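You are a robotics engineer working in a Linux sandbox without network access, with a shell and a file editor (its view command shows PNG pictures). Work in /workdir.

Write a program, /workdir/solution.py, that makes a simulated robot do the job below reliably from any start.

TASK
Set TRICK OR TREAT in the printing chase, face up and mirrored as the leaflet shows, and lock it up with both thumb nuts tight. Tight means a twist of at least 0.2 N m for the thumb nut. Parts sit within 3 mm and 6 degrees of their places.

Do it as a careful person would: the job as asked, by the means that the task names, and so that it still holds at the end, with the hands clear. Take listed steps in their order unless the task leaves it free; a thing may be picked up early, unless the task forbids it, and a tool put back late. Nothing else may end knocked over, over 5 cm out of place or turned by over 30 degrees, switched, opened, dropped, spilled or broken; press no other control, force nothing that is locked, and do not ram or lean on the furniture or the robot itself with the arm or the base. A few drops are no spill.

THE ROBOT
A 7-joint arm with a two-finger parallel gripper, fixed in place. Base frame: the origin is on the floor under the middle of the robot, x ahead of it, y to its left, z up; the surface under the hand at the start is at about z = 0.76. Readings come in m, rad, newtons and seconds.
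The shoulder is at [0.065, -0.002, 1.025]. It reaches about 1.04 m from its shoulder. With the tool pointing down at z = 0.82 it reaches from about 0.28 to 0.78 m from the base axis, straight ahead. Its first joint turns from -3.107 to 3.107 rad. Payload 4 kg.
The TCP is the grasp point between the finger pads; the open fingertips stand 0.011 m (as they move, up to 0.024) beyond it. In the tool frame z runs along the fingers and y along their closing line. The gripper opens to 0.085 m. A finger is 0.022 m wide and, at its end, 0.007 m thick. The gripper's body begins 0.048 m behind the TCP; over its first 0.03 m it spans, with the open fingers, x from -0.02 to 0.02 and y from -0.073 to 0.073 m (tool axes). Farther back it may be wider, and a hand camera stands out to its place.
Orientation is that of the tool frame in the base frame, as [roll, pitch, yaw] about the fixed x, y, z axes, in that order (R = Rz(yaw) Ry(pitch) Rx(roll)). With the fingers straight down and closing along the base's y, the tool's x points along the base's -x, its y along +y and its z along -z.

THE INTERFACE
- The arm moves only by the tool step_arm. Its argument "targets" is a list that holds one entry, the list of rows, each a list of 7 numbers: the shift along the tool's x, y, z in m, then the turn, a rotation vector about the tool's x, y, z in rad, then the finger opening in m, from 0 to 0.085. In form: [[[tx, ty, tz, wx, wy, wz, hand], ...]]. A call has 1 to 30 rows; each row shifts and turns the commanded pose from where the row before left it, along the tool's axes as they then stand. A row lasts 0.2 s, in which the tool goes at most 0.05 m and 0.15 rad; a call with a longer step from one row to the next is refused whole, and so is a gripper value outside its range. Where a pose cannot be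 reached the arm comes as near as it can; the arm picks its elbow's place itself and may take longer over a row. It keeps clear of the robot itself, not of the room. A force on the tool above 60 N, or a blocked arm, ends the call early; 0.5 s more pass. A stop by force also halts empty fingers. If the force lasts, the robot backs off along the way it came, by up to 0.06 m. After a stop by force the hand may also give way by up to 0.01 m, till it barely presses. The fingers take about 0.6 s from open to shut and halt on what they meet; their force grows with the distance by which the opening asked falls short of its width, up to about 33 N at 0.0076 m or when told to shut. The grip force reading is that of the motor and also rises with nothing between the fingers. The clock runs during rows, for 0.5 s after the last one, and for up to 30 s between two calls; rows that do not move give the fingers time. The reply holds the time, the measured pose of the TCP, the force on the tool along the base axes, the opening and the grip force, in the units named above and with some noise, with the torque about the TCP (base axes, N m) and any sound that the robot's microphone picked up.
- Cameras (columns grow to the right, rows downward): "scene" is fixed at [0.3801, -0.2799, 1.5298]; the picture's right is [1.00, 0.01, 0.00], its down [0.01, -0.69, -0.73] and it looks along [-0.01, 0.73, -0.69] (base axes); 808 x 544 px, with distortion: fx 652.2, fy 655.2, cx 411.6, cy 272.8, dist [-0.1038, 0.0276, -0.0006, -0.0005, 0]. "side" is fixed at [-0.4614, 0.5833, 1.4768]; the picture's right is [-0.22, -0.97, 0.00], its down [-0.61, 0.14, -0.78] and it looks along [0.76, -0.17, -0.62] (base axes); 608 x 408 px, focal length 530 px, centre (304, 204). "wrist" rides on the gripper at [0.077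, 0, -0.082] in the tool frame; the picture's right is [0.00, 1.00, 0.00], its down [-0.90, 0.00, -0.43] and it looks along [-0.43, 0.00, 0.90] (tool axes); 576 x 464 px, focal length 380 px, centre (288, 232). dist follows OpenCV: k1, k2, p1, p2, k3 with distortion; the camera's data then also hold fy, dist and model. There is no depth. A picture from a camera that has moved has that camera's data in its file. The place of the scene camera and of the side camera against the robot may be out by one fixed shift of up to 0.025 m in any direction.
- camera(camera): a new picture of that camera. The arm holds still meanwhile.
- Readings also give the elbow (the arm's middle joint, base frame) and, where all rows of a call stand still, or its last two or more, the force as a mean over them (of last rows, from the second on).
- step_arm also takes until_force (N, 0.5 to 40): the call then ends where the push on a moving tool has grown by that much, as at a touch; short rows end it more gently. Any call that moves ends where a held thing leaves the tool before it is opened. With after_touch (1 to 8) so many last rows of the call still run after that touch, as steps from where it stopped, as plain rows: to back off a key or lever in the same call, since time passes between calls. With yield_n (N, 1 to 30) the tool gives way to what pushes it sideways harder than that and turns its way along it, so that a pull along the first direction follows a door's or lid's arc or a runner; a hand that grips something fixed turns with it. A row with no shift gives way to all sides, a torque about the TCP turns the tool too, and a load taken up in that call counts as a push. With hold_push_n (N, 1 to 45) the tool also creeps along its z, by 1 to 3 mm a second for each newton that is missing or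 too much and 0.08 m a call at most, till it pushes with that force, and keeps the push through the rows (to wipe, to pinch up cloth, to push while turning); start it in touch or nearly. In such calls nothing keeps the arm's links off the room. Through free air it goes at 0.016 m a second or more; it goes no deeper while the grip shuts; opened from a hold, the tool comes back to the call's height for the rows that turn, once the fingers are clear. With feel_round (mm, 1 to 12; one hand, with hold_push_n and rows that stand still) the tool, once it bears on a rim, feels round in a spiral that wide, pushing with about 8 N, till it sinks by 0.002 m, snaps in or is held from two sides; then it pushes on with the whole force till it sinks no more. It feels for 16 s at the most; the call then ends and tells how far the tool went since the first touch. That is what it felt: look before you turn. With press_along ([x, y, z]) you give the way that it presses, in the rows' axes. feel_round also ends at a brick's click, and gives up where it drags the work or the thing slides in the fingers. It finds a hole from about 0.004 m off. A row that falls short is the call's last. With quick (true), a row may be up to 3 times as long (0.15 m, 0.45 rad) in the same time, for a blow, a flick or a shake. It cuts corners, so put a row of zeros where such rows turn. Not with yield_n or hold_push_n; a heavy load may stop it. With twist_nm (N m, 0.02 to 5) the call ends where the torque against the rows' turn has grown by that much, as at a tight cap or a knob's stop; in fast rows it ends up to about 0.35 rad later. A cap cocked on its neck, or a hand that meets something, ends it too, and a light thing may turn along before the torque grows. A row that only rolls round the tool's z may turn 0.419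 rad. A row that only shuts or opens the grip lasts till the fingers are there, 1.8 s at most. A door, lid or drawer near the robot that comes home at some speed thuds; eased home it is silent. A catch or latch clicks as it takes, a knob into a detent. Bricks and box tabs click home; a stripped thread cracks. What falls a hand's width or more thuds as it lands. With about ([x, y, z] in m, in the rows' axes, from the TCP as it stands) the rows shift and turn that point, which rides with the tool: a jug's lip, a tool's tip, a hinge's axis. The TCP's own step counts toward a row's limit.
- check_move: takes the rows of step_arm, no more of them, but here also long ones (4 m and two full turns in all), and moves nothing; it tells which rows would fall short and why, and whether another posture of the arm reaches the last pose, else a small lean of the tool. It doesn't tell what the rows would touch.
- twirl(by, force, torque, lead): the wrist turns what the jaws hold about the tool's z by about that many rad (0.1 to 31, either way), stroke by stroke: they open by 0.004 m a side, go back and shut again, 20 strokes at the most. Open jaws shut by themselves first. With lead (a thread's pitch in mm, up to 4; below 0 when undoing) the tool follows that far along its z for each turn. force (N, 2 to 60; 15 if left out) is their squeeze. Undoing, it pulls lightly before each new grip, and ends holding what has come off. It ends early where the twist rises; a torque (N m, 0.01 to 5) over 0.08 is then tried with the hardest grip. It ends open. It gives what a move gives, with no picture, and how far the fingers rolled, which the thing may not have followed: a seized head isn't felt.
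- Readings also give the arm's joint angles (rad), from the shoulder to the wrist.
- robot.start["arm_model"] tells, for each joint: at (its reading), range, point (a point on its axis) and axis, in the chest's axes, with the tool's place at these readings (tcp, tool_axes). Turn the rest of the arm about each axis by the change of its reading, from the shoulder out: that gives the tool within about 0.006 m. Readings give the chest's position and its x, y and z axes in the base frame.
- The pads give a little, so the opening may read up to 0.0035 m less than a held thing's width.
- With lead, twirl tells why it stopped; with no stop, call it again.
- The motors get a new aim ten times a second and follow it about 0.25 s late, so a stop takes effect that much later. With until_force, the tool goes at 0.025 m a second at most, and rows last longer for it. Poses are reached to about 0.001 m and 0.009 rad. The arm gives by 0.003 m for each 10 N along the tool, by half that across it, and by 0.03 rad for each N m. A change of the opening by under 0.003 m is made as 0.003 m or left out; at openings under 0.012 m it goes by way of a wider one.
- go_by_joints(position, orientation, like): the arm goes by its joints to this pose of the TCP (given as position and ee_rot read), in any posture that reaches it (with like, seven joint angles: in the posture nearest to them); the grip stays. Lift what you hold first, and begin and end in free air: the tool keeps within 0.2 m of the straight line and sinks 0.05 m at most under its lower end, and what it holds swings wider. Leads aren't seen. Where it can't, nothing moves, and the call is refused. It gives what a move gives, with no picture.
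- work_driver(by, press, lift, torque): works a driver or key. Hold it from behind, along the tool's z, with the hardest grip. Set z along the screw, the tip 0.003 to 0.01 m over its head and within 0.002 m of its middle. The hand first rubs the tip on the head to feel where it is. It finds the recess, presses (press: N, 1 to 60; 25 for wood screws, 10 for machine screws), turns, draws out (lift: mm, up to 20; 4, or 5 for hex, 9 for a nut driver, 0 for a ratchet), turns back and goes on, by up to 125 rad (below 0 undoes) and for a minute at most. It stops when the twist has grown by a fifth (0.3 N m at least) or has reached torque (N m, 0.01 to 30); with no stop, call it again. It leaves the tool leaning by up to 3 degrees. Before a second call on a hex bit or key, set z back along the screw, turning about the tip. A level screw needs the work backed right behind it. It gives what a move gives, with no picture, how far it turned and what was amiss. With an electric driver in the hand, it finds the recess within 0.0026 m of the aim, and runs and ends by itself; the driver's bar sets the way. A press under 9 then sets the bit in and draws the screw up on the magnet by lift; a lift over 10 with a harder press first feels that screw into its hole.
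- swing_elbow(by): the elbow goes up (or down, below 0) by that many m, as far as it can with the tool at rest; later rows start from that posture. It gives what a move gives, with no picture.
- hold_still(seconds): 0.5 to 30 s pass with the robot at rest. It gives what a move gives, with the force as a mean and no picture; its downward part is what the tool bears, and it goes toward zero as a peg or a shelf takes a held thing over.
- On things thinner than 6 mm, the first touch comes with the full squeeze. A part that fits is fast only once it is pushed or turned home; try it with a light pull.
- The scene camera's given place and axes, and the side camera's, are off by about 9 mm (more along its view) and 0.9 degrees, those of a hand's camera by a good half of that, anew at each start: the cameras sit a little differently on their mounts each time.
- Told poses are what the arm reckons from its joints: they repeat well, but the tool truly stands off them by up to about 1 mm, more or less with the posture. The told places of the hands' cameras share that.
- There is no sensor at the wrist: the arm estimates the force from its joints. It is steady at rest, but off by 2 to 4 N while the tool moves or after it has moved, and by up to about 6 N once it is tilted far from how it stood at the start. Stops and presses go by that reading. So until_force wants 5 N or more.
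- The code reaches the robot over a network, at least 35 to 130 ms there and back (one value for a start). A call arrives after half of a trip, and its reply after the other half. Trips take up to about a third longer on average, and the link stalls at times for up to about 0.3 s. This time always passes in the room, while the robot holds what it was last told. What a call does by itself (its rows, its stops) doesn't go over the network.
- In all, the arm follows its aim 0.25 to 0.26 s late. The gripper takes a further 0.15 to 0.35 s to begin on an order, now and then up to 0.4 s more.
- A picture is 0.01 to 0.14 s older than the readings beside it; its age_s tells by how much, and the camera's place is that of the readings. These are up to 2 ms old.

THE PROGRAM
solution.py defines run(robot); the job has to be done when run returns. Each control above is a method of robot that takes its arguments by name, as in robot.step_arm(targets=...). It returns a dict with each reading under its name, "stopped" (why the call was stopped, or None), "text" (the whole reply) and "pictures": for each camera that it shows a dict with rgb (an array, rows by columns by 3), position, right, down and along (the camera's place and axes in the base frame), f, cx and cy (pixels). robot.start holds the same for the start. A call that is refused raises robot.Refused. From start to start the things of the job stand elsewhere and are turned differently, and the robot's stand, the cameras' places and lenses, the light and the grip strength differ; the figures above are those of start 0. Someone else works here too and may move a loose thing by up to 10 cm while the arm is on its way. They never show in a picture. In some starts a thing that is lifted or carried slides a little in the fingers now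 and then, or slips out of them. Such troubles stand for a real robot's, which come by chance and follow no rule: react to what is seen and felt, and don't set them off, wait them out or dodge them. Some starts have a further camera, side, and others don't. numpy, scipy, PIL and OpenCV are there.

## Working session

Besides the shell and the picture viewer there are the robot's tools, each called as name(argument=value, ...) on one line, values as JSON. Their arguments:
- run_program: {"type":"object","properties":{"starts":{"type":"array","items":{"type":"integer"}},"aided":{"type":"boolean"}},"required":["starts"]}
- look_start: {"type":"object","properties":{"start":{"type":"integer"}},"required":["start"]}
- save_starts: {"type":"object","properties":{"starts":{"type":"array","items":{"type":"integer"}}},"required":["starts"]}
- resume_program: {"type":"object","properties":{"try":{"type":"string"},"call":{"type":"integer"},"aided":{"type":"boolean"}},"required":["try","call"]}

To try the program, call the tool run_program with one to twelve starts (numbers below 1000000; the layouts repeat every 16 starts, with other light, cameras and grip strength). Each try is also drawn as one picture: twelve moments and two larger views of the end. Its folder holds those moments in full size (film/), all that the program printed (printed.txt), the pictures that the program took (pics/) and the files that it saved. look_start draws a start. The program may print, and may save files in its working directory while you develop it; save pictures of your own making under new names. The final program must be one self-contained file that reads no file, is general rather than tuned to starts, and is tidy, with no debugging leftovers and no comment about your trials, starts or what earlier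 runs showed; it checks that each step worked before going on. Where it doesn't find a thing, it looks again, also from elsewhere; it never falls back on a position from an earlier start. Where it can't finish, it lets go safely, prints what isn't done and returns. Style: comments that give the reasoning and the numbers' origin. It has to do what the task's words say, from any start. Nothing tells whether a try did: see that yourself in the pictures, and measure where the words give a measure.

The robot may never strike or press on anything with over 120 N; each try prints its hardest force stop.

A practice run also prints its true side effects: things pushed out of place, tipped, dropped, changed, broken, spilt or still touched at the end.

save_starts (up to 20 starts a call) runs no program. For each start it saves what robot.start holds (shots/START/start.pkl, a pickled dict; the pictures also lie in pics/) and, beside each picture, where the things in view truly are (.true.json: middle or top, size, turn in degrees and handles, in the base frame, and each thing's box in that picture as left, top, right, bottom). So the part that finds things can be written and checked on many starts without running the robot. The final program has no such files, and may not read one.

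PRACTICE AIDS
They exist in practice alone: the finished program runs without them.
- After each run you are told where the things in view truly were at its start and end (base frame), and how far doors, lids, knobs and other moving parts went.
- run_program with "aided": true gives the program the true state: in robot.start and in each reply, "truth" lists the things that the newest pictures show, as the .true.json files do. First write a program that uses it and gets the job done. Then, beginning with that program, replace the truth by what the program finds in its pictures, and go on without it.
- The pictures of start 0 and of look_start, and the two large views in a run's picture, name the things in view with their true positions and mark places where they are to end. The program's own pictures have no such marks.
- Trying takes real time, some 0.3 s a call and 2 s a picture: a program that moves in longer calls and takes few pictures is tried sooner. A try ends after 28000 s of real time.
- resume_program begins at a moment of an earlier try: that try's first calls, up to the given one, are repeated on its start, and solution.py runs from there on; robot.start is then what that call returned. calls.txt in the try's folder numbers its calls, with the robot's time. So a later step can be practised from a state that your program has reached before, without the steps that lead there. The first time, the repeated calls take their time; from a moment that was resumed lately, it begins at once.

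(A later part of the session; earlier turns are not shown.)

```bash
cd /workdir && cp -r src bak/src_024 && ls && wc -l src/*.py && cat mk.sh && cat src/a_head.py src/b_arm.py
```

```text
bak
data
dev
mk.sh
pics
runs
shots
solution.py
src
start0
view
   107 src/a_head.py
   217 src/b_arm.py
   246 src/c_shapes.py
   350 src/d_vision.py
   139 src/e_bench.py
   218 src/f_parts.py
   234 src/g_plan.py
   576 src/h_job.py
  2087 total
#!/bin/sh
# usage: mk.sh [extra files]   (FINAL=1 strips the #DBG lines)
if [ -n "$FINAL" ]; then cat src/*.py | grep -v '#DBG' > solution.py; else cat src/*.py dev/dbg.py "$@" > solution.py; fi
python3 -c "import ast;ast.parse(open('solution.py').read())"
"""Set TRICK OR TREAT in the chase and lock it up.

The leaflet's order is followed: spacing bars, three rows of type, lock bar, thumb nuts.

How it works
  * The wrist camera is calibrated on the fingers, then surveys the bench. Stereo gives a cloud
    of obstacles, and the parts are found by fitting their known shapes to the pictures.
  * A part that can't go straight to its place (tipped over, far out, hemmed in) is first
    carried to a clear spot on the board, and turned upright there.
  * Above its place, the held part and the chase are measured in one picture, so that errors of
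    the camera and the arm cancel, and so does any sliding in the fingers.
  * Each placing is checked in a new picture, and the whole forme before it is locked.

Lengths are in metres and angles in radians. A pose is a 4 x 4 matrix in the base frame. Sizes of
the parts and of the hand were measured in close wrist and scene pictures.
"""
import contextlib
import dataclasses
import functools
import itertools

import cv2
import numpy as np
from scipy import ndimage, sparse
from scipy.spatial import ConvexHull, cKDTree
from scipy.spatial.transform import Rotation

MM = 1e-3
DEG = np.pi / 180
X, Y, Z = np.eye(3)


# ---------------------------------------------------------------------------------- geometry

def pose(rotation=None, position=None):
    out = np.eye(4)
    if rotation is not None:
        out[:3, :3] = rotation
    if position is not None:
        out[:3, 3] = position
    return out


def turn(vector):
    """Rotation matrix (or matrices) of a rotation vector."""
    return Rotation.from_rotvec(vector).as_matrix()


def turn_between(a, b):
    """Rotation vector, in the base's axes, that takes pose a's orientation to b's."""
    return Rotation.from_matrix(b[:3, :3] @ a[:3, :3].T).as_rotvec()


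def inverse(t):
    return pose(t[:3, :3].T, -t[:3, :3].T @ t[:3, 3])


def apply(t, points):
    return np.asarray(points) @ t[:3, :3].T + t[:3, 3]


def shifted(t, by):
    return pose(t[:3, :3], t[:3, 3] + by)


def nudged(t, step):
    """Pose t shifted by step[:3] and turned about its own origin by step[3:]."""
    return pose(turn(step[3:]) @ t[:3, :3], t[:3, 3] + step[:3])


def unit(v):
    v = np.asarray(v, float)
    return v / (np.linalg.norm(v, axis=-1, keepdims=True) + 1e-12)


def norm(v):
    return np.linalg.norm(v, axis=-1)


def angle(a, b):
    return np.arccos(np.clip(np.sum(unit(a) * unit(b), axis=-1), -1, 1))


def swing_onto(a, b):
    """The smallest rotation that takes direction a to direction b."""
    axis = np.cross(a, b)
    if norm(axis) < 1e-9:
        axis = np.cross(a, X if abs(a[0]) < 0.9 else Y)
    return turn(unit(axis) * angle(a, b))


def grid(*axes):
    return np.stack(np.meshgrid(*axes, indexing="ij"), -1).reshape(-1, len(axes))


def span(low, high, step):
    """Evenly spaced values from low to high, about a step apart."""
    return np.linspace(low, high, int(round((high - low) / step)) + 1)


def line(a, b, step):
    """Poses on the straight way from a (left out) to b, at most a step and 0.1 rad apart."""
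    whole = np.r_[(b - a)[:3, 3], turn_between(a, b)]
    count = int(max(1, np.ceil(norm(whole[:3]) / step), np.ceil(norm(whole[3:]) / 0.1)))
    return np.array([nudged(a, whole * (k + 1) / count) for k in range(count)])


# ---------------------------------------------------------------------------------- the robot

OPEN = 0.085
# The wrist camera's place in the tool frame, by design. Its true place is found on each run.
MOUNT = pose(turn([-0.34757, -0.34830, 1.54304]), [0.0768, 0, -0.0812])


class Failed(Exception):
    """A step didn't work. The caller may try it another way."""


def fingertip(opening):
    """How far the fingertips stand beyond the TCP. They swing on an arc as the jaws shut."""
    return np.interp(opening / MM, [12.4, 20.5, 30.4, 40.3, 55.2, 70.4, 85.3],
                     [24.26, 24.09, 23.46, 22.41, 19.9, 16.25, 10.91]) * MM


def hand_boxes(opening):
    """Boxes (low corner, high corner) in the tool frame that enclose the hand.

    The first two are the fingertips, and the first six the whole fingers.
    """
    half, tip = opening / 2 / MM, fingertip(opening) / MM
    boxes = []
    for wide, thick, back, front in ((11, 7, tip - 12, tip), (11, 14, tip - 38, tip - 12),
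                                     (20, 32, -60, tip - 38)):
        boxes += [[(-wide, half, back), (wide, half + thick, front)],
                  [(-wide, -half - thick, back), (wide, -half, front)]]
    boxes += [[(-20, -73, -100), (20, 73, -48)],      # palm and linkage
              [(-45, -45, -360), (45, 45, -95)],      # wrist
              [(-63, -19, -115), (-20, 19, -73)],     # box on the palm's back
              [(20, -18, -118), (105, 18, -72)],      # camera
              [(30, -46, -162), (88, 46, -128)]]      # white housing above it
    return np.array(boxes) * MM


class Kinematics:
    """The arm's model, solved in closed form for elbow-up postures (third joint at zero)."""

    def __init__(self, start):
        model = start["arm_model"]
        self.at, self.limits = np.array(model["at"]), np.array(model["range"])
        chest = pose(np.array(start["chest axes"]).T, start["chest position"])
        self.points = apply(chest, model["point"])
        self.axes = unit(np.array(model["axis"]) @ chest[:3, :3].T)
        self.tool = chest @ pose(np.array(model["tool_axes"]).T, model["tcp"])
        # With all joints at zero the arm points straight up, which lays out its lengths.
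        links = [t[0] for t in self.links(np.zeros((1, 7)))]
        points = np.array([apply(t, p) for t, p in zip(links, self.points)])
        self.upright = links[-1] @ self.tool
        self.shoulder = np.r_[points[0, :2], points[1, 2]]
        self.upper, self.fore, self.hand = np.diff([*points[1::2, 2], self.upright[2, 3]])
        self.aside = self.shoulder[1] - self.upright[1, 3]

    def links(self, joints):
        total = np.tile(np.eye(4), (len(joints), 1, 1))
        for change, point, axis in zip((joints - self.at).T, self.points, self.axes):
            step = np.tile(np.eye(4), (len(joints), 1, 1))
            step[:, :3, :3] = turn(change[:, None] * axis)
            step[:, :3, 3] = point - step[:, :3, :3] @ point
            total = total @ step
            yield total

    def forward(self, joints):
        return list(self.links(joints))[-1] @ self.tool

    def solve(self, poses):
        """Joint angles for each pose, and how far (rad) they keep from trouble: < 0 is too near."""
        poses = np.reshape(poses, (-1, 4, 4))
        wrist = poses[:, :3, 3] - self.hand * poses[:, :3, 2] - self.shoulder
        out = np.sqrt(np.maximum(norm(wrist[:, :2]) ** 2 - self.aside ** 2, 1e-6))
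        q = np.zeros((len(poses), 7))
        q[:, 0] = np.arctan2(wrist[:, 1], wrist[:, 0]) + np.arctan2(self.aside, out)
        q[:, 3] = np.arccos(np.clip((out ** 2 + wrist[:, 2] ** 2 - self.upper ** 2 - self.fore ** 2)
                                    / (2 * self.upper * self.fore), -1, 1))
        q[:, 1] = np.arctan2(out, wrist[:, 2]) - np.arctan2(
            self.fore * np.sin(q[:, 3]), self.upper + self.fore * np.cos(q[:, 3]))
        forearm = turn(q[:, :1] * Z) @ turn((q[:, 1:2] + q[:, 3:4]) * Y)
        rest = forearm.transpose(0, 2, 1) @ poses[:, :3, :3] @ self.upright[:3, :3].T
        q[:, 4] = -np.arctan2(rest[:, 1, 2], rest[:, 0, 2])
        q[:, 5] = np.arccos(np.clip(rest[:, 2, 2], -1, 1))
        q[:, 6] = -np.arctan2(rest[:, 2, 1], -rest[:, 2, 0])
        room = np.minimum(q - self.limits[:, 0], self.limits[:, 1] - q).min(1) - 0.08
        # A straight elbow or a straight wrist is singular, and so is a wrist over the base.
        return q, np.minimum.reduce([room, q[:, 3] - 0.4, q[:, 5] - 0.3, 5 * (out - 0.15)])


class Arm:
    """Moves the tool to poses, and takes wrist pictures."""

    def __init__(self, robot):
        self.robot = robot
        self.model = Kinematics(robot.start)
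        # The camera's told place is a little truer than the TCP's reading. This is the difference
        # at the last picture; all poses outside this class are in the camera's terms.
        self.offset = np.zeros(3)
        self.opening = OPEN
        self.calls = 0 #DBG
        self.gripped = None                           # the width of what is in the fingers
        self.note(robot.start)
        self.aim = self.told
        # The camera may be told as standing a little farther along its own axis.
        told_eye = apply(inverse(self.told @ MOUNT), robot.start["pictures"]["wrist"]["position"])
        self.mount = self.told_mount = MOUNT @ pose(position=told_eye * Z)

    def note(self, reply):
        self.reply = reply
        self.told = pose(Rotation.from_euler("xyz", reply["ee_rot"]).as_matrix(), reply["position"])
        self.joints = np.array(reply["joint angles"])
        self.force = np.array(reply["ft_force"])
        self.width = reply["grip_width"]

    @property
    def tool(self):
        return shifted(self.told, self.offset)

    @property
    def target(self):
        return shifted(self.aim, self.offset)

    def call(self, control, **arguments):
        self.calls += 1 #DBG
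        try:
            self.note(getattr(self.robot, control)(**arguments))
        except self.robot.Refused as refusal:
            raise Failed(f"{control} was refused: {refusal}") from None
        if self.reply["stopped"]: say("   stop", control, self.reply["stopped"], self.force) #DBG
        if self.gripped and self.width < self.gripped - 0.006:
            self.gripped, self.aim = None, self.told
            raise Failed("the part slipped out of the fingers")
        return self.reply["stopped"]

    def rows(self, rows, **stops):
        return self.call("step_arm", targets=[[[*map(float, row), float(self.opening)]
                                               for row in rows]], **stops)

    def follow(self, poses, rest=1, **stops):
        """Go through poses, one a row. Returns why the arm stopped short, or None."""
        path = np.array([self.aim, *(shifted(goal, -self.offset) for goal in poses)])
        rows = [np.r_[(b - a)[:3, 3] @ a[:3, :3], turn_between(a, b) @ a[:3, :3]]
                for a, b in zip(path, path[1:])] + [np.zeros(6)] * rest
        self.aim, stopped = path[-1], None
        while rows and not stopped:
            stopped, rows = self.rows(rows[:30], **stops), rows[30:]
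        if not stopped and norm((self.told - self.aim)[:3, 3]) > 0.008:
            stopped = "fell short"
        if stopped and "row's line" in stopped:       # at a touch, the command stays on the path
            path = np.concatenate([line(a, b, 0.0002) for a, b in zip(path, path[1:])])
            self.aim = path[norm((path - self.told)[:, :3, 3]).argmin()]
        elif stopped:
            self.aim = self.told
        return stopped

    def move(self, goal, step=0.02, **options):
        return self.follow(line(self.target, goal, step), **options)

    def feel_down(self, goal, slow):
        """Come straight down to a goal till something is met, gently over the last stretch."""
        above = shifted(goal, min(slow, self.target[2, 3] - goal[2, 3]) * Z)
        return self.follow(np.r_[line(self.target, above, 0.004), line(above, goal, 0.0018)],
                           until_force=7)

    def swing(self, goal):
        """Go to a nearby pose by the joints, which puts the elbow back in its place."""
        goal = shifted(goal, -self.offset)
        stopped = self.call("go_by_joints", position=goal[:3, 3].tolist(),
                            orientation=Rotation.from_matrix(goal[:3, :3]).as_euler("xyz").tolist(),
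                            like=self.model.solve(goal)[0][0].tolist())
        self.aim = self.told if stopped else goal
        if stopped:
            raise Failed(f"the arm was stopped on its way: {stopped}")

    def run(self, path):
        """Follow a long path in pieces. Left alone, the elbow drifts and joints hit their ends."""
        for piece in np.array_split(path, 1 + len(path) // 16):
            stopped = self.follow(piece)
            if stopped and norm(self.force) > 20:
                raise Failed(f"the arm was stopped on its way: {stopped}")
            if stopped or np.abs(self.joints - self.model.solve(piece[-1])[0]).max() > 0.25:
                self.swing(piece[-1])

    def grip(self, opening):
        self.opening = float(np.clip(opening, 0, OPEN))
        self.rows([np.zeros(6)] * 2)

    def grasp(self, width):
        """Shut the fingers with their whole force, which takes 7.6 mm of overlap."""
        self.grip(width - 0.01)
        self.rows([np.zeros(6)] * 2)
        if not -0.005 < self.width - width < 0.004:
            raise Failed(f"the fingers shut to {self.width / MM:.0f} mm, not {width / MM:.0f}")
        self.gripped = width

    def release(self, opening):
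        self.gripped = None
        self.grip(opening)
        self.rows([np.zeros(6)] * 2)

    def twirl(self, by, torque):
        """Screw down what is between the fingers, on a thread of 1 mm pitch. They end open."""
        self.gripped = None
        stopped = self.call("twirl", by=float(by), force=15, torque=torque, lead=1)
        self.aim, self.opening = self.told, self.width
        return stopped

    def picture(self):
        self.calls += 1 #DBG
        if norm((self.told - self.aim)[:3, 3]) > 0.0015: say("   resync", six(self.aim, self.told, np.eye(3))) #DBG
        # After a stop the commanded pose is only known roughly. In free air the reading gives it.
        if norm((self.told - self.aim)[:3, 3]) > 0.0015:
            self.aim = self.told
        picture = self.robot.camera(camera="wrist")["pictures"]["wrist"]
        view = View(picture, self.told_mount, self.mount, self.width)
        self.offset = view.tool[:3, 3] - self.told[:3, 3]
        return view
```

```bash
cd /workdir && cat src/h_job.py
```

```text
# ---------------------------------------------------------------------------------- the job

# Heights (mm) above its place at which a part is still clear of everything, has surely entered its
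# groove, channel or studs, and may be let go. A nut drops 2 mm onto its stud before the thread
# takes it, 6 mm above its seat. Heights read by touch are true to about 2 mm.
DESCENTS = {"bar": (3, 1.5, 3), "block": (12.5, 9, 3.5), "lock": (23.3, 17, 3.5), "nut": (8, 6, 9.5)}
# How far (m, rad) the chase may be from a guess. It stays flat on the board.
ON_THE_BOARD = (0.003, 0.003, 1e-5, 1e-5, 1e-5, 0.02)
# Spots round the chase from above which all of it is in view, even if it is 10 cm out.
OVERVIEW = ((0, 0), (0.05, -0.05), (-0.05, -0.04))


class Job:
    def __init__(self, robot):
        self.robot, self.arm = robot, Arm(robot)
        self.forme = forme()
        self.loose = []                               # parts that lie about
        self.done = {}                                # the filled slots' parts, in the chase's frame
        self.rolled = np.zeros(len(self.forme))       # how far each slot's nut has been turned
        self.held = None                              # the part in the fingers, in the tool's frame
        self.lost = None                              # where to look for a part that is unaccounted for
        self.unsure = False                           # whether the forme is due to be looked over
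        self.misses = 0                               # tries at a grip since one last worked
        self.chase = self.board = self.finder = self.bench = self.terrain = None

    # ------------------------------------------------------------------------------ getting about

    def way_to(self, goal):
        """A path to a pose in free air, along the joints' natural way and as low as is clear."""
        arm, start = self.arm, self.arm.target
        first, last = arm.model.solve([start, goal])[0]
        first = np.clip(first, *arm.model.limits.T)
        first[6] += 2 * np.pi * round((arm.joints[6] - first[6]) / (2 * np.pi))
        skin = hand_skin(round(max(arm.width, arm.opening) / MM))
        if self.held:
            skin = np.r_[skin, self.held.crust[::10]]
        ends = self.terrain.clearance(carried(np.array([start, goal]), skin), 0.006).min(1)
        count = int(max(norm((goal - start)[:3, 3]) / 0.025, np.abs(last - first).max() / 0.08)) + 2
        share = np.linspace(0, 1, count + 1)[:, None]
        arc = arm.model.forward(first + share * (last - first))
        # The joints would sweep the hand round on an arc, out over the clutter. Keep their turns,
        # but go straight if the arm can.
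        straight = start[:3, 3] + share * (goal - start)[:3, 3]
        for rise, bulge in itertools.product((0, 0.02, 0.05, 0.1, 0.16), (0, 0.5, 1, -1)):
            path = arc.copy()
            path[:, :3, 3] = straight + bulge * (arc[:, :3, 3] - straight) \
                + rise * np.minimum(1, 5 * np.minimum(share, 1 - share)) * Z
            path[0], path[-1] = start, goal
            room = arm.model.solve(path)[1]
            if room.min() > min(room[0], 0) - 0.15 and \
                    self.terrain.clearance(carried(path, skin), 0.006).min() >= min(*ends, 0.012) - 0.001:
                return np.concatenate([line(a, b, 0.03) for a, b in zip(path, path[1:])])
        return None

    def travel(self, goal):
        path = self.way_to(goal)
        if path is None:
            raise Failed("there is no clear way for the arm")
        self.arm.run(path)

    def look(self, eyes, target, heading=None):
        """Take a picture of a target from the first of some eyes that suits the arm."""
        arm = self.arm
        cameras = np.array([camera_poses(eye, target) for eye in eyes])
        cost = 0.4 * np.repeat(np.arange(len(eyes)), cameras.shape[1])
        cameras = cameras.reshape(-1, 4, 4)
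        tools = cameras @ inverse(arm.mount)
        joints, room = arm.model.solve(tools)
        cost += 0.15 * np.abs(joints - arm.joints).max(1) - 2 * np.minimum(room, 0.25)
        if heading is not None:
            cost += 2 * (1 - np.abs(cameras[:, :3, 1] @ heading))
        if not self.held:
            arm.opening = OPEN                        # the fingers hide least when wide open
        skin = hand_skin(round(arm.opening / MM))
        for k in np.argsort(cost):
            if room[k] > 0 and self.terrain.clearance(apply(tools[k], skin), 0.012).min() > 0.015:
                path = self.way_to(tools[k])
                if path is not None:
                    arm.run(path)
                    return arm.picture()
        return None

    def look_down(self, board, x, y, height, ahead=0.0):
        """A picture from above a spot on the board, or from as near to there as the arm gets."""
        eye = apply(board, [x, y, height])
        inward = -unit(eye * [1, 1, 0])
        return self.look([eye + k * 0.025 * inward for k in (0, 1, 2, 3, 4, -1, -2)],
                         apply(board, [x, y + ahead, 0]), board[:3, 0])

    # ------------------------------------------------------------------------------ surveying

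    def find_chase(self):
        """Find the chase roughly with a fixed camera, then closely with the wrist camera."""
        arm, pictures = self.arm, self.robot.start["pictures"]
        for camera in [name for name in ("scene", "side") if name in pictures]:
            for guess in board_guesses(pictures[camera], TABLE + BOARD_TOP):
                board = shifted(guess, -BOARD_TOP * Z)
                self.terrain = Terrain.unknown(board)
                views = self.scan(board, OVERVIEW, 0.32)
                if len(views) > 1:
                    arm.mount, _ = calibrate(views, mount_from_fingers(views))
                    yaws = grid([0, 90, 180, 270], span(-12, 12, 3)).sum(1)
                    chase = Finder(board, views).chase(CHASE, guess, yaws, 0.08, views)
                    if chase is not None:
                        return chase, views
        raise Failed("the chase wasn't found")

    def scan(self, board, spots, height):
        views = [self.look_down(board, x, y, height, (0.02 - y) / 2) for x, y in spots]
        return [view for view in views if view]

    def sweep_bench(self, board, rows):
        """Pictures in a zigzag along the board, so that each spot is seen from several sides."""
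        along = span(-0.46, 0.46, 0.04) * -np.sign(apply(inverse(board), self.arm.tool[:3, 3])[0])
        return self.scan(board, zip(along, itertools.cycle(rows)), 0.26)

    def survey(self):
        chase, views = self.find_chase()
        board = chase @ inverse(CHASE_ON_BOARD)
        self.terrain = Terrain.unknown(board)
        views += self.sweep_bench(board, (-0.08, 0.01, 0.1))
        self.arm.mount, chase = calibrate(views, self.arm.mount, chase)
        self.chase, self.board = Part("chase", chase), chase @ inverse(CHASE_ON_BOARD)
        self.finder = Finder(self.board, views)
        points = self.take_stock(views)
        for part in self.loose:                       # stereo smears things by up to 9 mm
            points = points[part.gap(points) > 0.009]
        self.bench = Terrain.surveyed(self.board, points)
        self.remap()

    def placed(self, index):
        return Part(self.forme[index].name, self.chase.place @ self.forme[index].place)

    def known(self, but=None):
        filled = [Part(part.name, self.chase.place @ part.place) for part in self.done.values()]
        return [part for part in (self.chase, *filled, *self.loose) if part is not but]

    def enter(self, index, part):
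        self.done[index] = Part(part.name, inverse(self.chase.place) @ part.place)

    def remap(self, but=None):
        self.terrain = self.bench.plus(np.vstack([part.crust for part in self.known(but)]))

    def missing(self):
        names = [slot.name for slot in self.forme]
        for part in self.known()[1:]:
            names.remove(part.name)
        return names

    def take_stock(self, views):
        """Check the loose parts that some pictures show, and look there for the missing ones."""
        for k, part in enumerate(self.loose):
            near = nearest_views(views, part.middle, 4)
            if len(near) > 2:
                seen = self.finder.measure(part.name, part.place, near, self.known(part))
                self.loose[k] = self.finder.settle(seen, near, self.known(part))
        self.loose = [part for part in self.loose if part.merit > 0.54]
        points = stereo(views, self.board[2, 3])
        if self.missing(): keep(self, "stock", views, parts=[], known=[(p.name, p.place) for p in self.known()], missing=self.missing()) if self.bench else 0 #DBG
        self.loose += self.finder.find(self.missing(), self.finder.heaps(points, self.known()),
                                       views, self.known())
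        say("stock: missing", self.missing(), [(p.name, round(float(p.merit), 2), round(p.lean / DEG)) for p in self.loose]) #DBG
        return points

    def look_round(self, spot):
        """Find a part again: first closely from all sides of a spot, then up to 15 cm from it."""
        spot = np.r_[spot[:2], self.finder.ground(spot)]
        self.terrain = self.terrain.plus(spot + box_skin((-0.04, -0.04, 0), (0.04, 0.04, 0.04), 0.005))
        views, target = [self.arm.picture()], spot + 0.015 * Z
        # Slanting by 35 degrees, views show a thing's sides too. They are spread round from this one.
        side = unit((views[0].eye - target) * [1, 1, 0])
        for way in turn(np.outer([100, 180, 260], DEG * Z)) @ side:
            views.append(self.look([target + 0.2 * (np.sin(slant) * way + np.cos(slant) * Z)
                                    for slant in np.array([35, 25, 12, 0]) * DEG], target))
        views = [view for view in views if view]
        keep(self, "close", views, parts=[], spot=spot, known=[(p.name, p.place) for p in self.known()], missing=self.missing()) #DBG
        found = self.finder.find(self.missing(), [spot], views, self.known(), wide=0.012, least=0.68)
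        say("close:", [(p.name, round(float(p.merit), 2), round(p.lean / DEG), (apply(inverse(self.chase.place), p.middle) / MM).round()) for p in found], len(views), f"#{self.arm.calls} t={self.arm.reply['time']:.0f}") #DBG
        self.loose += found
        if self.missing():
            x, y = apply(inverse(self.board), spot)[:2]
            offsets = zip(span(-0.12, 0.12, 0.04), itertools.cycle((-0.06, 0.06, 0)))
            self.take_stock(self.scan(self.board, [(x + dx, np.clip(y, -0.04, 0.05) + dy)
                                                   for dx, dy in offsets], 0.26))
        self.remap()

    # ------------------------------------------------------------------------------ handling parts

    def strays(self):
        """The loose parts that lie in or on the chase."""
        return [part for part in self.loose if self.chase.beneath(part.crust[::20])]

    def choose(self, slot):
        """A part for a slot and a plan for it, or else one that has to get out of the way first."""
        for rows in ((0.09, -0.07, 0), (-0.03, 0.06, -0.11)):
            if not any(part.name == slot.name for part in self.loose):
                self.take_stock(self.sweep_bench(self.board, rows))
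        parts = self.strays() or [part for part in self.loose if part.name == slot.name]
        if not parts:
            raise Failed(f"the {slot.name} wasn't found")
        goals = alike(slot.name, self.chase.place @ slot.place) if len(self.strays()) < 2 else []
        near = [(other, []) for other in self.loose if other not in parts
                and any(other.gap(part.crust[::20]).min() < 0.03 for part in parts)]
        for candidates in ([(part, goals * (part.name == slot.name)) for part in parts], near):
            options = []
            for part, wanted in candidates:
                self.remap(part)
                options.append((part, Planner(self.arm.model, self.terrain).plan(part, wanted)))
            self.remap()
            options = [option for option in options if option[1]]
            if options and self.misses < 2:
                return max(options, key=lambda option: (option[1].last, -option[0].lean))
        self.drag(parts)
        raise Failed(f"there is no room to take the {parts[0].name}")

    def drag(self, parts):
        """Slide one of some hemmed-in parts under the fingertips, to be looked at afresh."""
        arm = self.arm
        for part in parts:
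            self.remap(part)
            way = Planner(arm.model, self.terrain).drag(part)
            self.remap()
            if way:
                break
        self.loose.remove(part)
        self.lost, self.misses = part.middle, 0
        say("DRAG", part.name, way and (way[1] @ self.chase.place[:3, :3] / MM, angle(way[0][:3, 2], -Z) / DEG)) #DBG
        if way:
            tool, shift = way
            arm.opening = 0
            self.travel(backed(tool, BACK))
            arm.move(shifted(tool, 0.008 * Z), step=0.005, until_force=10)
            arm.feel_down(shifted(tool, -0.004 * Z), 0.012)
            pressed = shifted(arm.tool, -0.0025 * Z)  # the arm gives 0.3 mm a newton, so that is 8 N
            arm.move(pressed, step=0.002, rest=0)
            say("  pressed", six(tool, arm.tool, np.eye(3)), arm.force) #DBG
            arm.move(shifted(pressed, shift), step=0.003, until_force=20)
            arm.move(shifted(arm.target, 0.01 * Z))
            self.lost = self.lost + shift

    def pick(self, part, plan):
        arm = self.arm
        arm.opening = plan.opening
        self.misses += 1
        self.travel(backed(part.place @ plan.approach, BACK))
        self.loose.remove(part)
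        self.lost = part.middle
        # It may have been moved since it was seen. Before a last grip, make sure of its glyph too.
        guesses = rivals(part, GLYPHS) if plan.last and part.name in GLYPHS else [(part.name, part.place)]
        view = arm.picture()
        seen = self.finder.likeliest(guesses, [view], self.known(), reaches=(8, 5, 3, 2),
                                     slack=np.array([2, 2, 0.3, 4, 4, 50]) * MM)
        say(f"pick {part.name} lean {part.lean / DEG:.0f} last {plan.last} tilt {angle(arm.tool[:3, 2], -Z) / DEG:.0f} t={arm.reply['time']:.0f} #{arm.calls} seen", seen.name, round(seen.merit, 2), six(part.place, seen.place, np.eye(3))) #DBG
        keep(self, "pick", [view], parts=[(seen.name, seen.place)]) #DBG
        place = min(alike(part.name, seen.place), key=lambda p: norm(turn_between(p, part.place)))
        if seen.merit < part.doubt or seen.name != part.name or norm(turn_between(place, part.place)) > 0.3:
            raise Failed(f"the {part.name} isn't lying as it was")
        self.remap()
        tool = place @ plan.approach
        arm.move(backed(tool, 0.03), rest=0)
        if arm.move(tool, step=0.005, until_force=10):
            raise Failed(f"the fingers met something on their way to the {part.name}")
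        arm.grasp(plan.width)
< truncated lines 264-287 >
....3, 0.1, 5, 3, 10]) * MM)
        pivot = apply(view.tool, (fingertip(self.arm.width) - 0.005) * Z)
        slides = [self.finder.measure(
            name, pose(turn(pitch * axes[:, 1]), pivot + axes @ [x, 0, z]) @ shifted(place, -pivot),
            [view], [], **options, slack=np.array([3, 0.5, 3, 10, 100, 10]) * MM)
            for x, z, pitch in grid(span(-0.004, 0.004, 0.004), span(0, 0.01, 0.005), span(-0.3, 0.3, 0.15))
            if part.merit < 0.85]
        still = part #DBG
        part = max([part, *slides], key=lambda fitted: fitted.merit - (fitted is not part) * (
            0.08 + 12 * norm(fitted.middle - part.middle) + 0.25 * norm(turn_between(place, fitted.place))))
        say("  in hand", round(still.merit, 2), six(place, still.place, axes), "or", round(part.merit, 2), six(place, part.place, axes)) #DBG
        if part is not still: say("  SLID") #DBG
        self.held = Part(name, inverse(view.tool) @ part.place, part.merit)
        return part

    def put_down(self, place):
        """Rest the held part on the board. The next step sees how it came to lie."""
        arm = self.arm
        self.travel(shifted(place @ inverse(self.held.place), 0.035 * Z))
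        view = arm.picture()
        self.in_hand(view)
        keep(self, "hand", [view], parts=[(self.held.name, view.tool @ self.held.place)]) #DBG
        tool = place @ inverse(self.held.place)
        arm.feel_down(shifted(tool, -0.003 * Z), 0.009)
        say("  down", six(tool, arm.tool, np.eye(3)), arm.force) #DBG
        self.let_go(0.012)

    def part_left(self):
        """The held part has left the hand, or is about to. It is to be looked for there."""
        if self.held:
            self.held, self.lost = None, apply(self.arm.tool, self.held.middle)

    def let_go(self, wider):
        arm = self.arm
        self.part_left()
        arm.release(arm.width + wider)
        arm.move(backed(arm.target, BACK), step=0.012)

    def track_chase(self, views, others=()):
        """The chase only stands on the board, and creeps when it is pushed. Follow it.

        The type in it is fitted with it, since it hides the chase's edges and has sharper ones.
        """
        whole, last = Shape(0).add(CHASE, np.eye(4)), self.chase.place
        for part in self.done.values():
            whole.add(part.shape, part.place)
        whole.done()
        others = [(part.shape, part.place) for part in (*self.loose, *others)]
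        for reach in (0.003, 0.009):
            fits = [fit(whole, shifted(last, offset), views, others, slack=ON_THE_BOARD)
                    for offset in grid(*[span(-reach, reach, 0.003)] * 2, [0])]
            merits = [agreement(whole, place, views, self.finder.wood, others)[0]
                      - 10 * norm((place - last)[:3, 3]) for place in fits]
            say("  chase", round(max(merits), 2), six(last, fits[np.argmax(merits)])) #DBG
            if max(merits) > 0.42:
                self.chase = Part("chase", fits[np.argmax(merits)])
                return
        stand = shifted(pose(last[:3, :3], apply(last, CHASE.middle * [1, 1, 0])), -0.01 * Z)
        self.withdraw()
        found = self.finder.chase(whole, stand, span(-30, 30, 3), 0.12, self.scan(stand, OVERVIEW, 0.32))
        if found is not None:
            say("  regained", six(last, found)) #DBG
            self.chase = Part("chase", shifted(found, (last - found)[2, 3] * Z))
        raise Failed("the chase isn't where it was")

    def aim_at(self, goal):
        """The tool's pose that brings the held part to a goal in the chase's frame.

        Both are measured in one picture.
        """
        view = self.arm.picture()
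        part = self.in_hand(view)
        keep(self, "hover", [view], parts=[(part.name, part.place), ("chase", self.chase.place)], done={k: p.place for k, p in self.done.items()}) #DBG
        self.track_chase([view], [part])
        tool = self.chase.place @ goal @ inverse(self.held.place)
        hand = apply(tool, hand_skin(round(self.arm.width / MM)))
        say("  part", six(self.chase.place @ goal, part.place, self.chase.place[:3, :3]), "room", round(min(other.gap(hand).min() for other in self.known()) / MM, 1)) #DBG
        # In the fingers' shadow, a true fit's merit can be as low as 0.4.
        if part.merit < 0.3 or min(other.gap(hand).min() for other in self.known()) < -MM \
                or part.name == "nut" and angle(tool[:3, 2], -Z) > 4 * DEG:
            raise Failed(f"the {part.name} has slid too far in the fingers")
        return tool

    def lower(self, goal):
        """Lower the held part to a goal in the chase's frame. Returns the tool's pose there."""
        arm, name = self.arm, self.held.name
        clear, entered, home = np.array(DESCENTS.get(name, DESCENTS["block"])) * MM
        self.travel(shifted(self.chase.place @ goal @ inverse(self.held.place), (0.04 - goal[2, 3]) * Z))
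        arm.move(shifted(self.aim_at(goal), (clear + 0.005) * Z), step=0.005, until_force=10)
        tool = self.aim_at(goal)
        bottom = shifted(tool, -0.002 * Z)
        arm.feel_down(bottom, clear + 0.004)
        # If it has caught on a rim, rub it round in widening circles under a light push.
        for radius in (0.001, 0.002):
            height = (arm.tool - tool)[2, 3]
            say(f"  down #{arm.calls}", six(tool, arm.tool, self.chase.place[:3, :3]), arm.force) #DBG
            if not entered < height < clear + 0.003:
                break
            ring = np.r_[[[0, 0]], circle(0, 0, radius, 8), [[radius, 0], [0, 0]]]
            arm.follow([shifted(tool, [x, y, height - 0.0015]) for x, y in ring])
            arm.feel_down(bottom, clear)
        if home < (arm.tool - tool)[2, 3] < entered:  # it is in, but rubs
            arm.move(bottom, step=0.002, until_force=18)
        say(f"  home", six(tool, arm.tool, self.chase.place[:3, :3]), arm.force) #DBG
        if (arm.tool - tool)[2, 3] > home:
            raise Failed(f"the {name} didn't go down into its place")
        return tool

    def check(self, index, views):
        """Tick a slot off if pictures show it rightly filled, well inside 3 mm and 6 degrees."""
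        self.done.pop(index, None)
        part, axes = self.placed(index), self.chase.place[:3, :3]
        guesses = rivals(part, GLYPHS) if part.name in GLYPHS else [(part.name, part.place)]
        seen = self.finder.likeliest(guesses, views, self.known(), reaches=(8, 5, 3, 2), axes=axes,
                                     slack=np.array([3, 3, 0.2, 2, 2, 100]) * MM)
        turned = min(norm(turn_between(place, seen.place)) for place in alike(part.name, part.place))
        say("  set", part.name, seen.name, round(seen.merit, 2), six(part.place, seen.place, axes)) #DBG
        keep(self, "set", views, parts=[(seen.name, seen.place)]) #DBG
        if seen.name == part.name and seen.merit > part.doubt and (
                part.name == "nut" or norm(seen.middle - part.middle) < 2.5 * MM and turned < 4 * DEG):
            self.enter(index, seen)
        return index in self.done

    def tighten(self, index):
        """Run a nut down its six turns of M6 thread, till it bears 0.3 N m.

        The pads slip at about 0.4 N m, so a weak grip is tried with less, though over the 0.2 asked.
        """
        arm, seat = self.arm, self.placed(index).place
        self.part_left()
        for torque in (0.3, 0.3, 0.3, 0.3, 0.3, 0.3, 0.26, 0.23):
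            # One stroke comes first, to see that the nut stays on its stud when the fingers open.
            stopped = arm.twirl(np.clip(41 - self.rolled[index], 1, 14) if self.rolled[index] else 2.5, torque)
            self.rolled[index] += arm.reply["fingers rolled"]
            say(f"  twirl #{arm.calls}", torque, round(self.rolled[index], 2), stopped) #DBG
            if stopped and self.rolled[index] > 30:
                arm.twirl(0.5, torque + 0.05)
                say("  snug", arm.reply["fingers rolled"], arm.reply["stopped"]) #DBG
                return
            rise = max(0, 6 - self.rolled[index] / (2 * np.pi)) * MM
            nut = self.finder.measure("nut", shifted(seat, rise * Z), [arm.picture()], [],
                                      reaches=(12, 8, 5, 3, 2), slack=np.array([3, 3, 0.3, 20, 20, 1]) * MM)
            say("  on stud", round(nut.merit, 2), six(seat, nut.place)) #DBG
            if nut.merit < nut.doubt:
                self.rolled[index] = 0
                raise Failed("the nut has come off its stud")
        raise Failed("the nut didn't come tight")

    def insert(self, index, goal):
        """Set the held part in its slot."""
        arm, name = self.arm, self.held.name
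        # A block comes down a little to the right of its place, and then closes up its row.
        gap = 0.004 * (name in GLYPHS)
        tool = self.lower(shifted(inverse(self.chase.place) @ goal, gap * X))
        if gap:
            left = -self.chase.place[:3, 0]
            arm.move(shifted(tool, (gap + 0.0013) * left - 0.0005 * Z), step=0.0015)
            say("  slid", six(shifted(tool, gap * left), arm.tool, self.chase.place[:3, :3]), arm.force) #DBG
            arm.move(shifted(arm.target, -0.001 * left), rest=0)
        self.finish(index)

    def finish(self, index):
        """Tighten the part if it is a nut, let go of it, and see that it sits in its slot."""
        name = self.forme[index].name
        if name == "nut":
            self.tighten(index)
        self.let_go(0.007)
        views = [self.arm.picture()]
        self.track_chase(views, [self.placed(index)])
        if not self.check(index, views):
            raise Failed(f"the {name} doesn't sit right")
        self.lost = None
        self.unsure |= index + 1 == len(self.forme) or self.forme[index + 1].name == "lock"
        self.remap()

    def adopt(self, index):
        """Take up a slot whose part is there already, after a mishap. Tells whether it was."""
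        slot = self.placed(index)
        for part in self.loose:
            off = part.middle - slot.middle
            if part.name == slot.name == "nut" and norm(off[:2]) < 0.003 and off[2] < 0.009 and part.lean < 0.2:
                holds = grips("nut", True)[0]
                tools = shifted(slot.place, off * Z) @ holds
                tool = tools[Planner(self.arm.model, self.terrain).strain(tools).argmin()]
                self.arm.opening = 0.04
                self.travel(backed(tool, BACK))
                self.loose.remove(part)
                self.lost = part.middle
                if self.arm.feel_down(tool, 0.01):
                    raise Failed("the fingers met something on their way to the nut")
                self.finish(index)
                return True
            if part.name == slot.name != "nut" and norm(off) < 0.0023 and any(
                    norm(turn_between(part.place, place)) < 4 * DEG for place in alike(slot.name, slot.place)):
                self.loose.remove(part)
                self.enter(index, part)
                return True
        return False

    # ------------------------------------------------------------------------------ the whole job

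    def proof(self):
        """Look the forme over from three sides, and strike off whatever doesn't sit right."""
        views = self.scan(self.chase.place, [(0.05, 0.03), (0.1, -0.04), (0, -0.04)], 0.21)
        self.track_chase(views)
        # From here the chase's own edges show, so the parts can be measured against it afresh.
        others = [(part.shape, part.place) for part in self.known()[1:]]
        self.chase = Part("chase", fit(CHASE, self.chase.place, views, others, slack=ON_THE_BOARD))
        wrong = [index for index in sorted(self.done) if not self.check(index, views)]
        if wrong:
            self.lost = self.chase.middle
            raise Failed(f"the {self.forme[wrong[0]].name} has left its place")

    def withdraw(self):
        """After a mishap, get the hand into free air."""
        arm = self.arm
        arm.aim = arm.told
        if not arm.gripped:
            self.part_left()
            arm.release(arm.width + 0.007)
            arm.move(backed(arm.target, 0.02), step=0.005, until_force=15)
        lowest = apply(arm.tool, fingertip(arm.width) * Z)[2] - self.board[2, 3]
        arm.move(shifted(arm.target, max(0, 0.085 - lowest) * Z), step=0.005, until_force=15)
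        self.remap()

    def step(self):
        """Do the next thing: put right what went wrong, or else move one part."""
        if self.held:
            self.put_down(Planner(self.arm.model, self.terrain).anywhere(self.held, self.arm.gripped))
        elif self.lost is not None:
            spot, self.lost = self.lost, None
            self.look_round(spot)
        elif self.unsure and not self.strays():
            self.proof()
            self.unsure = False
        else:
            index = min(set(range(len(self.forme))) - set(self.done))
            if self.adopt(index):
                say("adopted", index) #DBG
                return
            part, plan = self.choose(self.forme[index])
            self.pick(part, plan)
            if plan.last:
                self.insert(index, plan.place)
            else:
                self.put_down(plan.place)
            dump(self) #DBG

    def work(self):
        """Fill the slots in order. A smooth job takes about 30 steps, and a mishap a few more."""
        mishaps = []
        for _ in range(200):
            if len(self.done) == len(self.forme) and not self.unsure:
                return
            try:
                self.step()
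            except Failed as failure:
                say("FAILED", failure, f"#{self.arm.calls} t={self.arm.reply['time']:.0f}") #DBG
                mishaps.append((len(self.done), str(failure)))
                if mishaps.count(mishaps[-1]) > 6:    # the same trouble each time: it won't pass
                    raise
                print(f"Trying again: {failure}.")
                self.unsure = True
                self.withdraw()
        raise Failed("the parts were moved about to no end")

    def retire(self):
        """Leave the hand empty and well above the work."""
        if self.held:
            with contextlib.suppress(Failed):
                self.withdraw()
                self.step()
        if self.held:                                 # with no way to the board, set it down right here
            self.arm.feel_down(shifted(self.arm.target, -0.2 * Z), 0)
            self.let_go(0.012)
        self.arm.move(shifted(self.arm.target, 0.05 * Z), step=0.005, until_force=15)


def run(robot):
    job = Job(robot)
    try:
        job.survey()
        dump(job) #DBG
        job.work()
        print("The forme is set and locked up.")
    except Failed as failure:
        left = [slot.name for index, slot in enumerate(job.forme) if index not in job.done]
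        print(f"Not finished: {failure}. Still to do: {', '.join(left)}.")
    with contextlib.suppress(Failed):
        job.retire()
```

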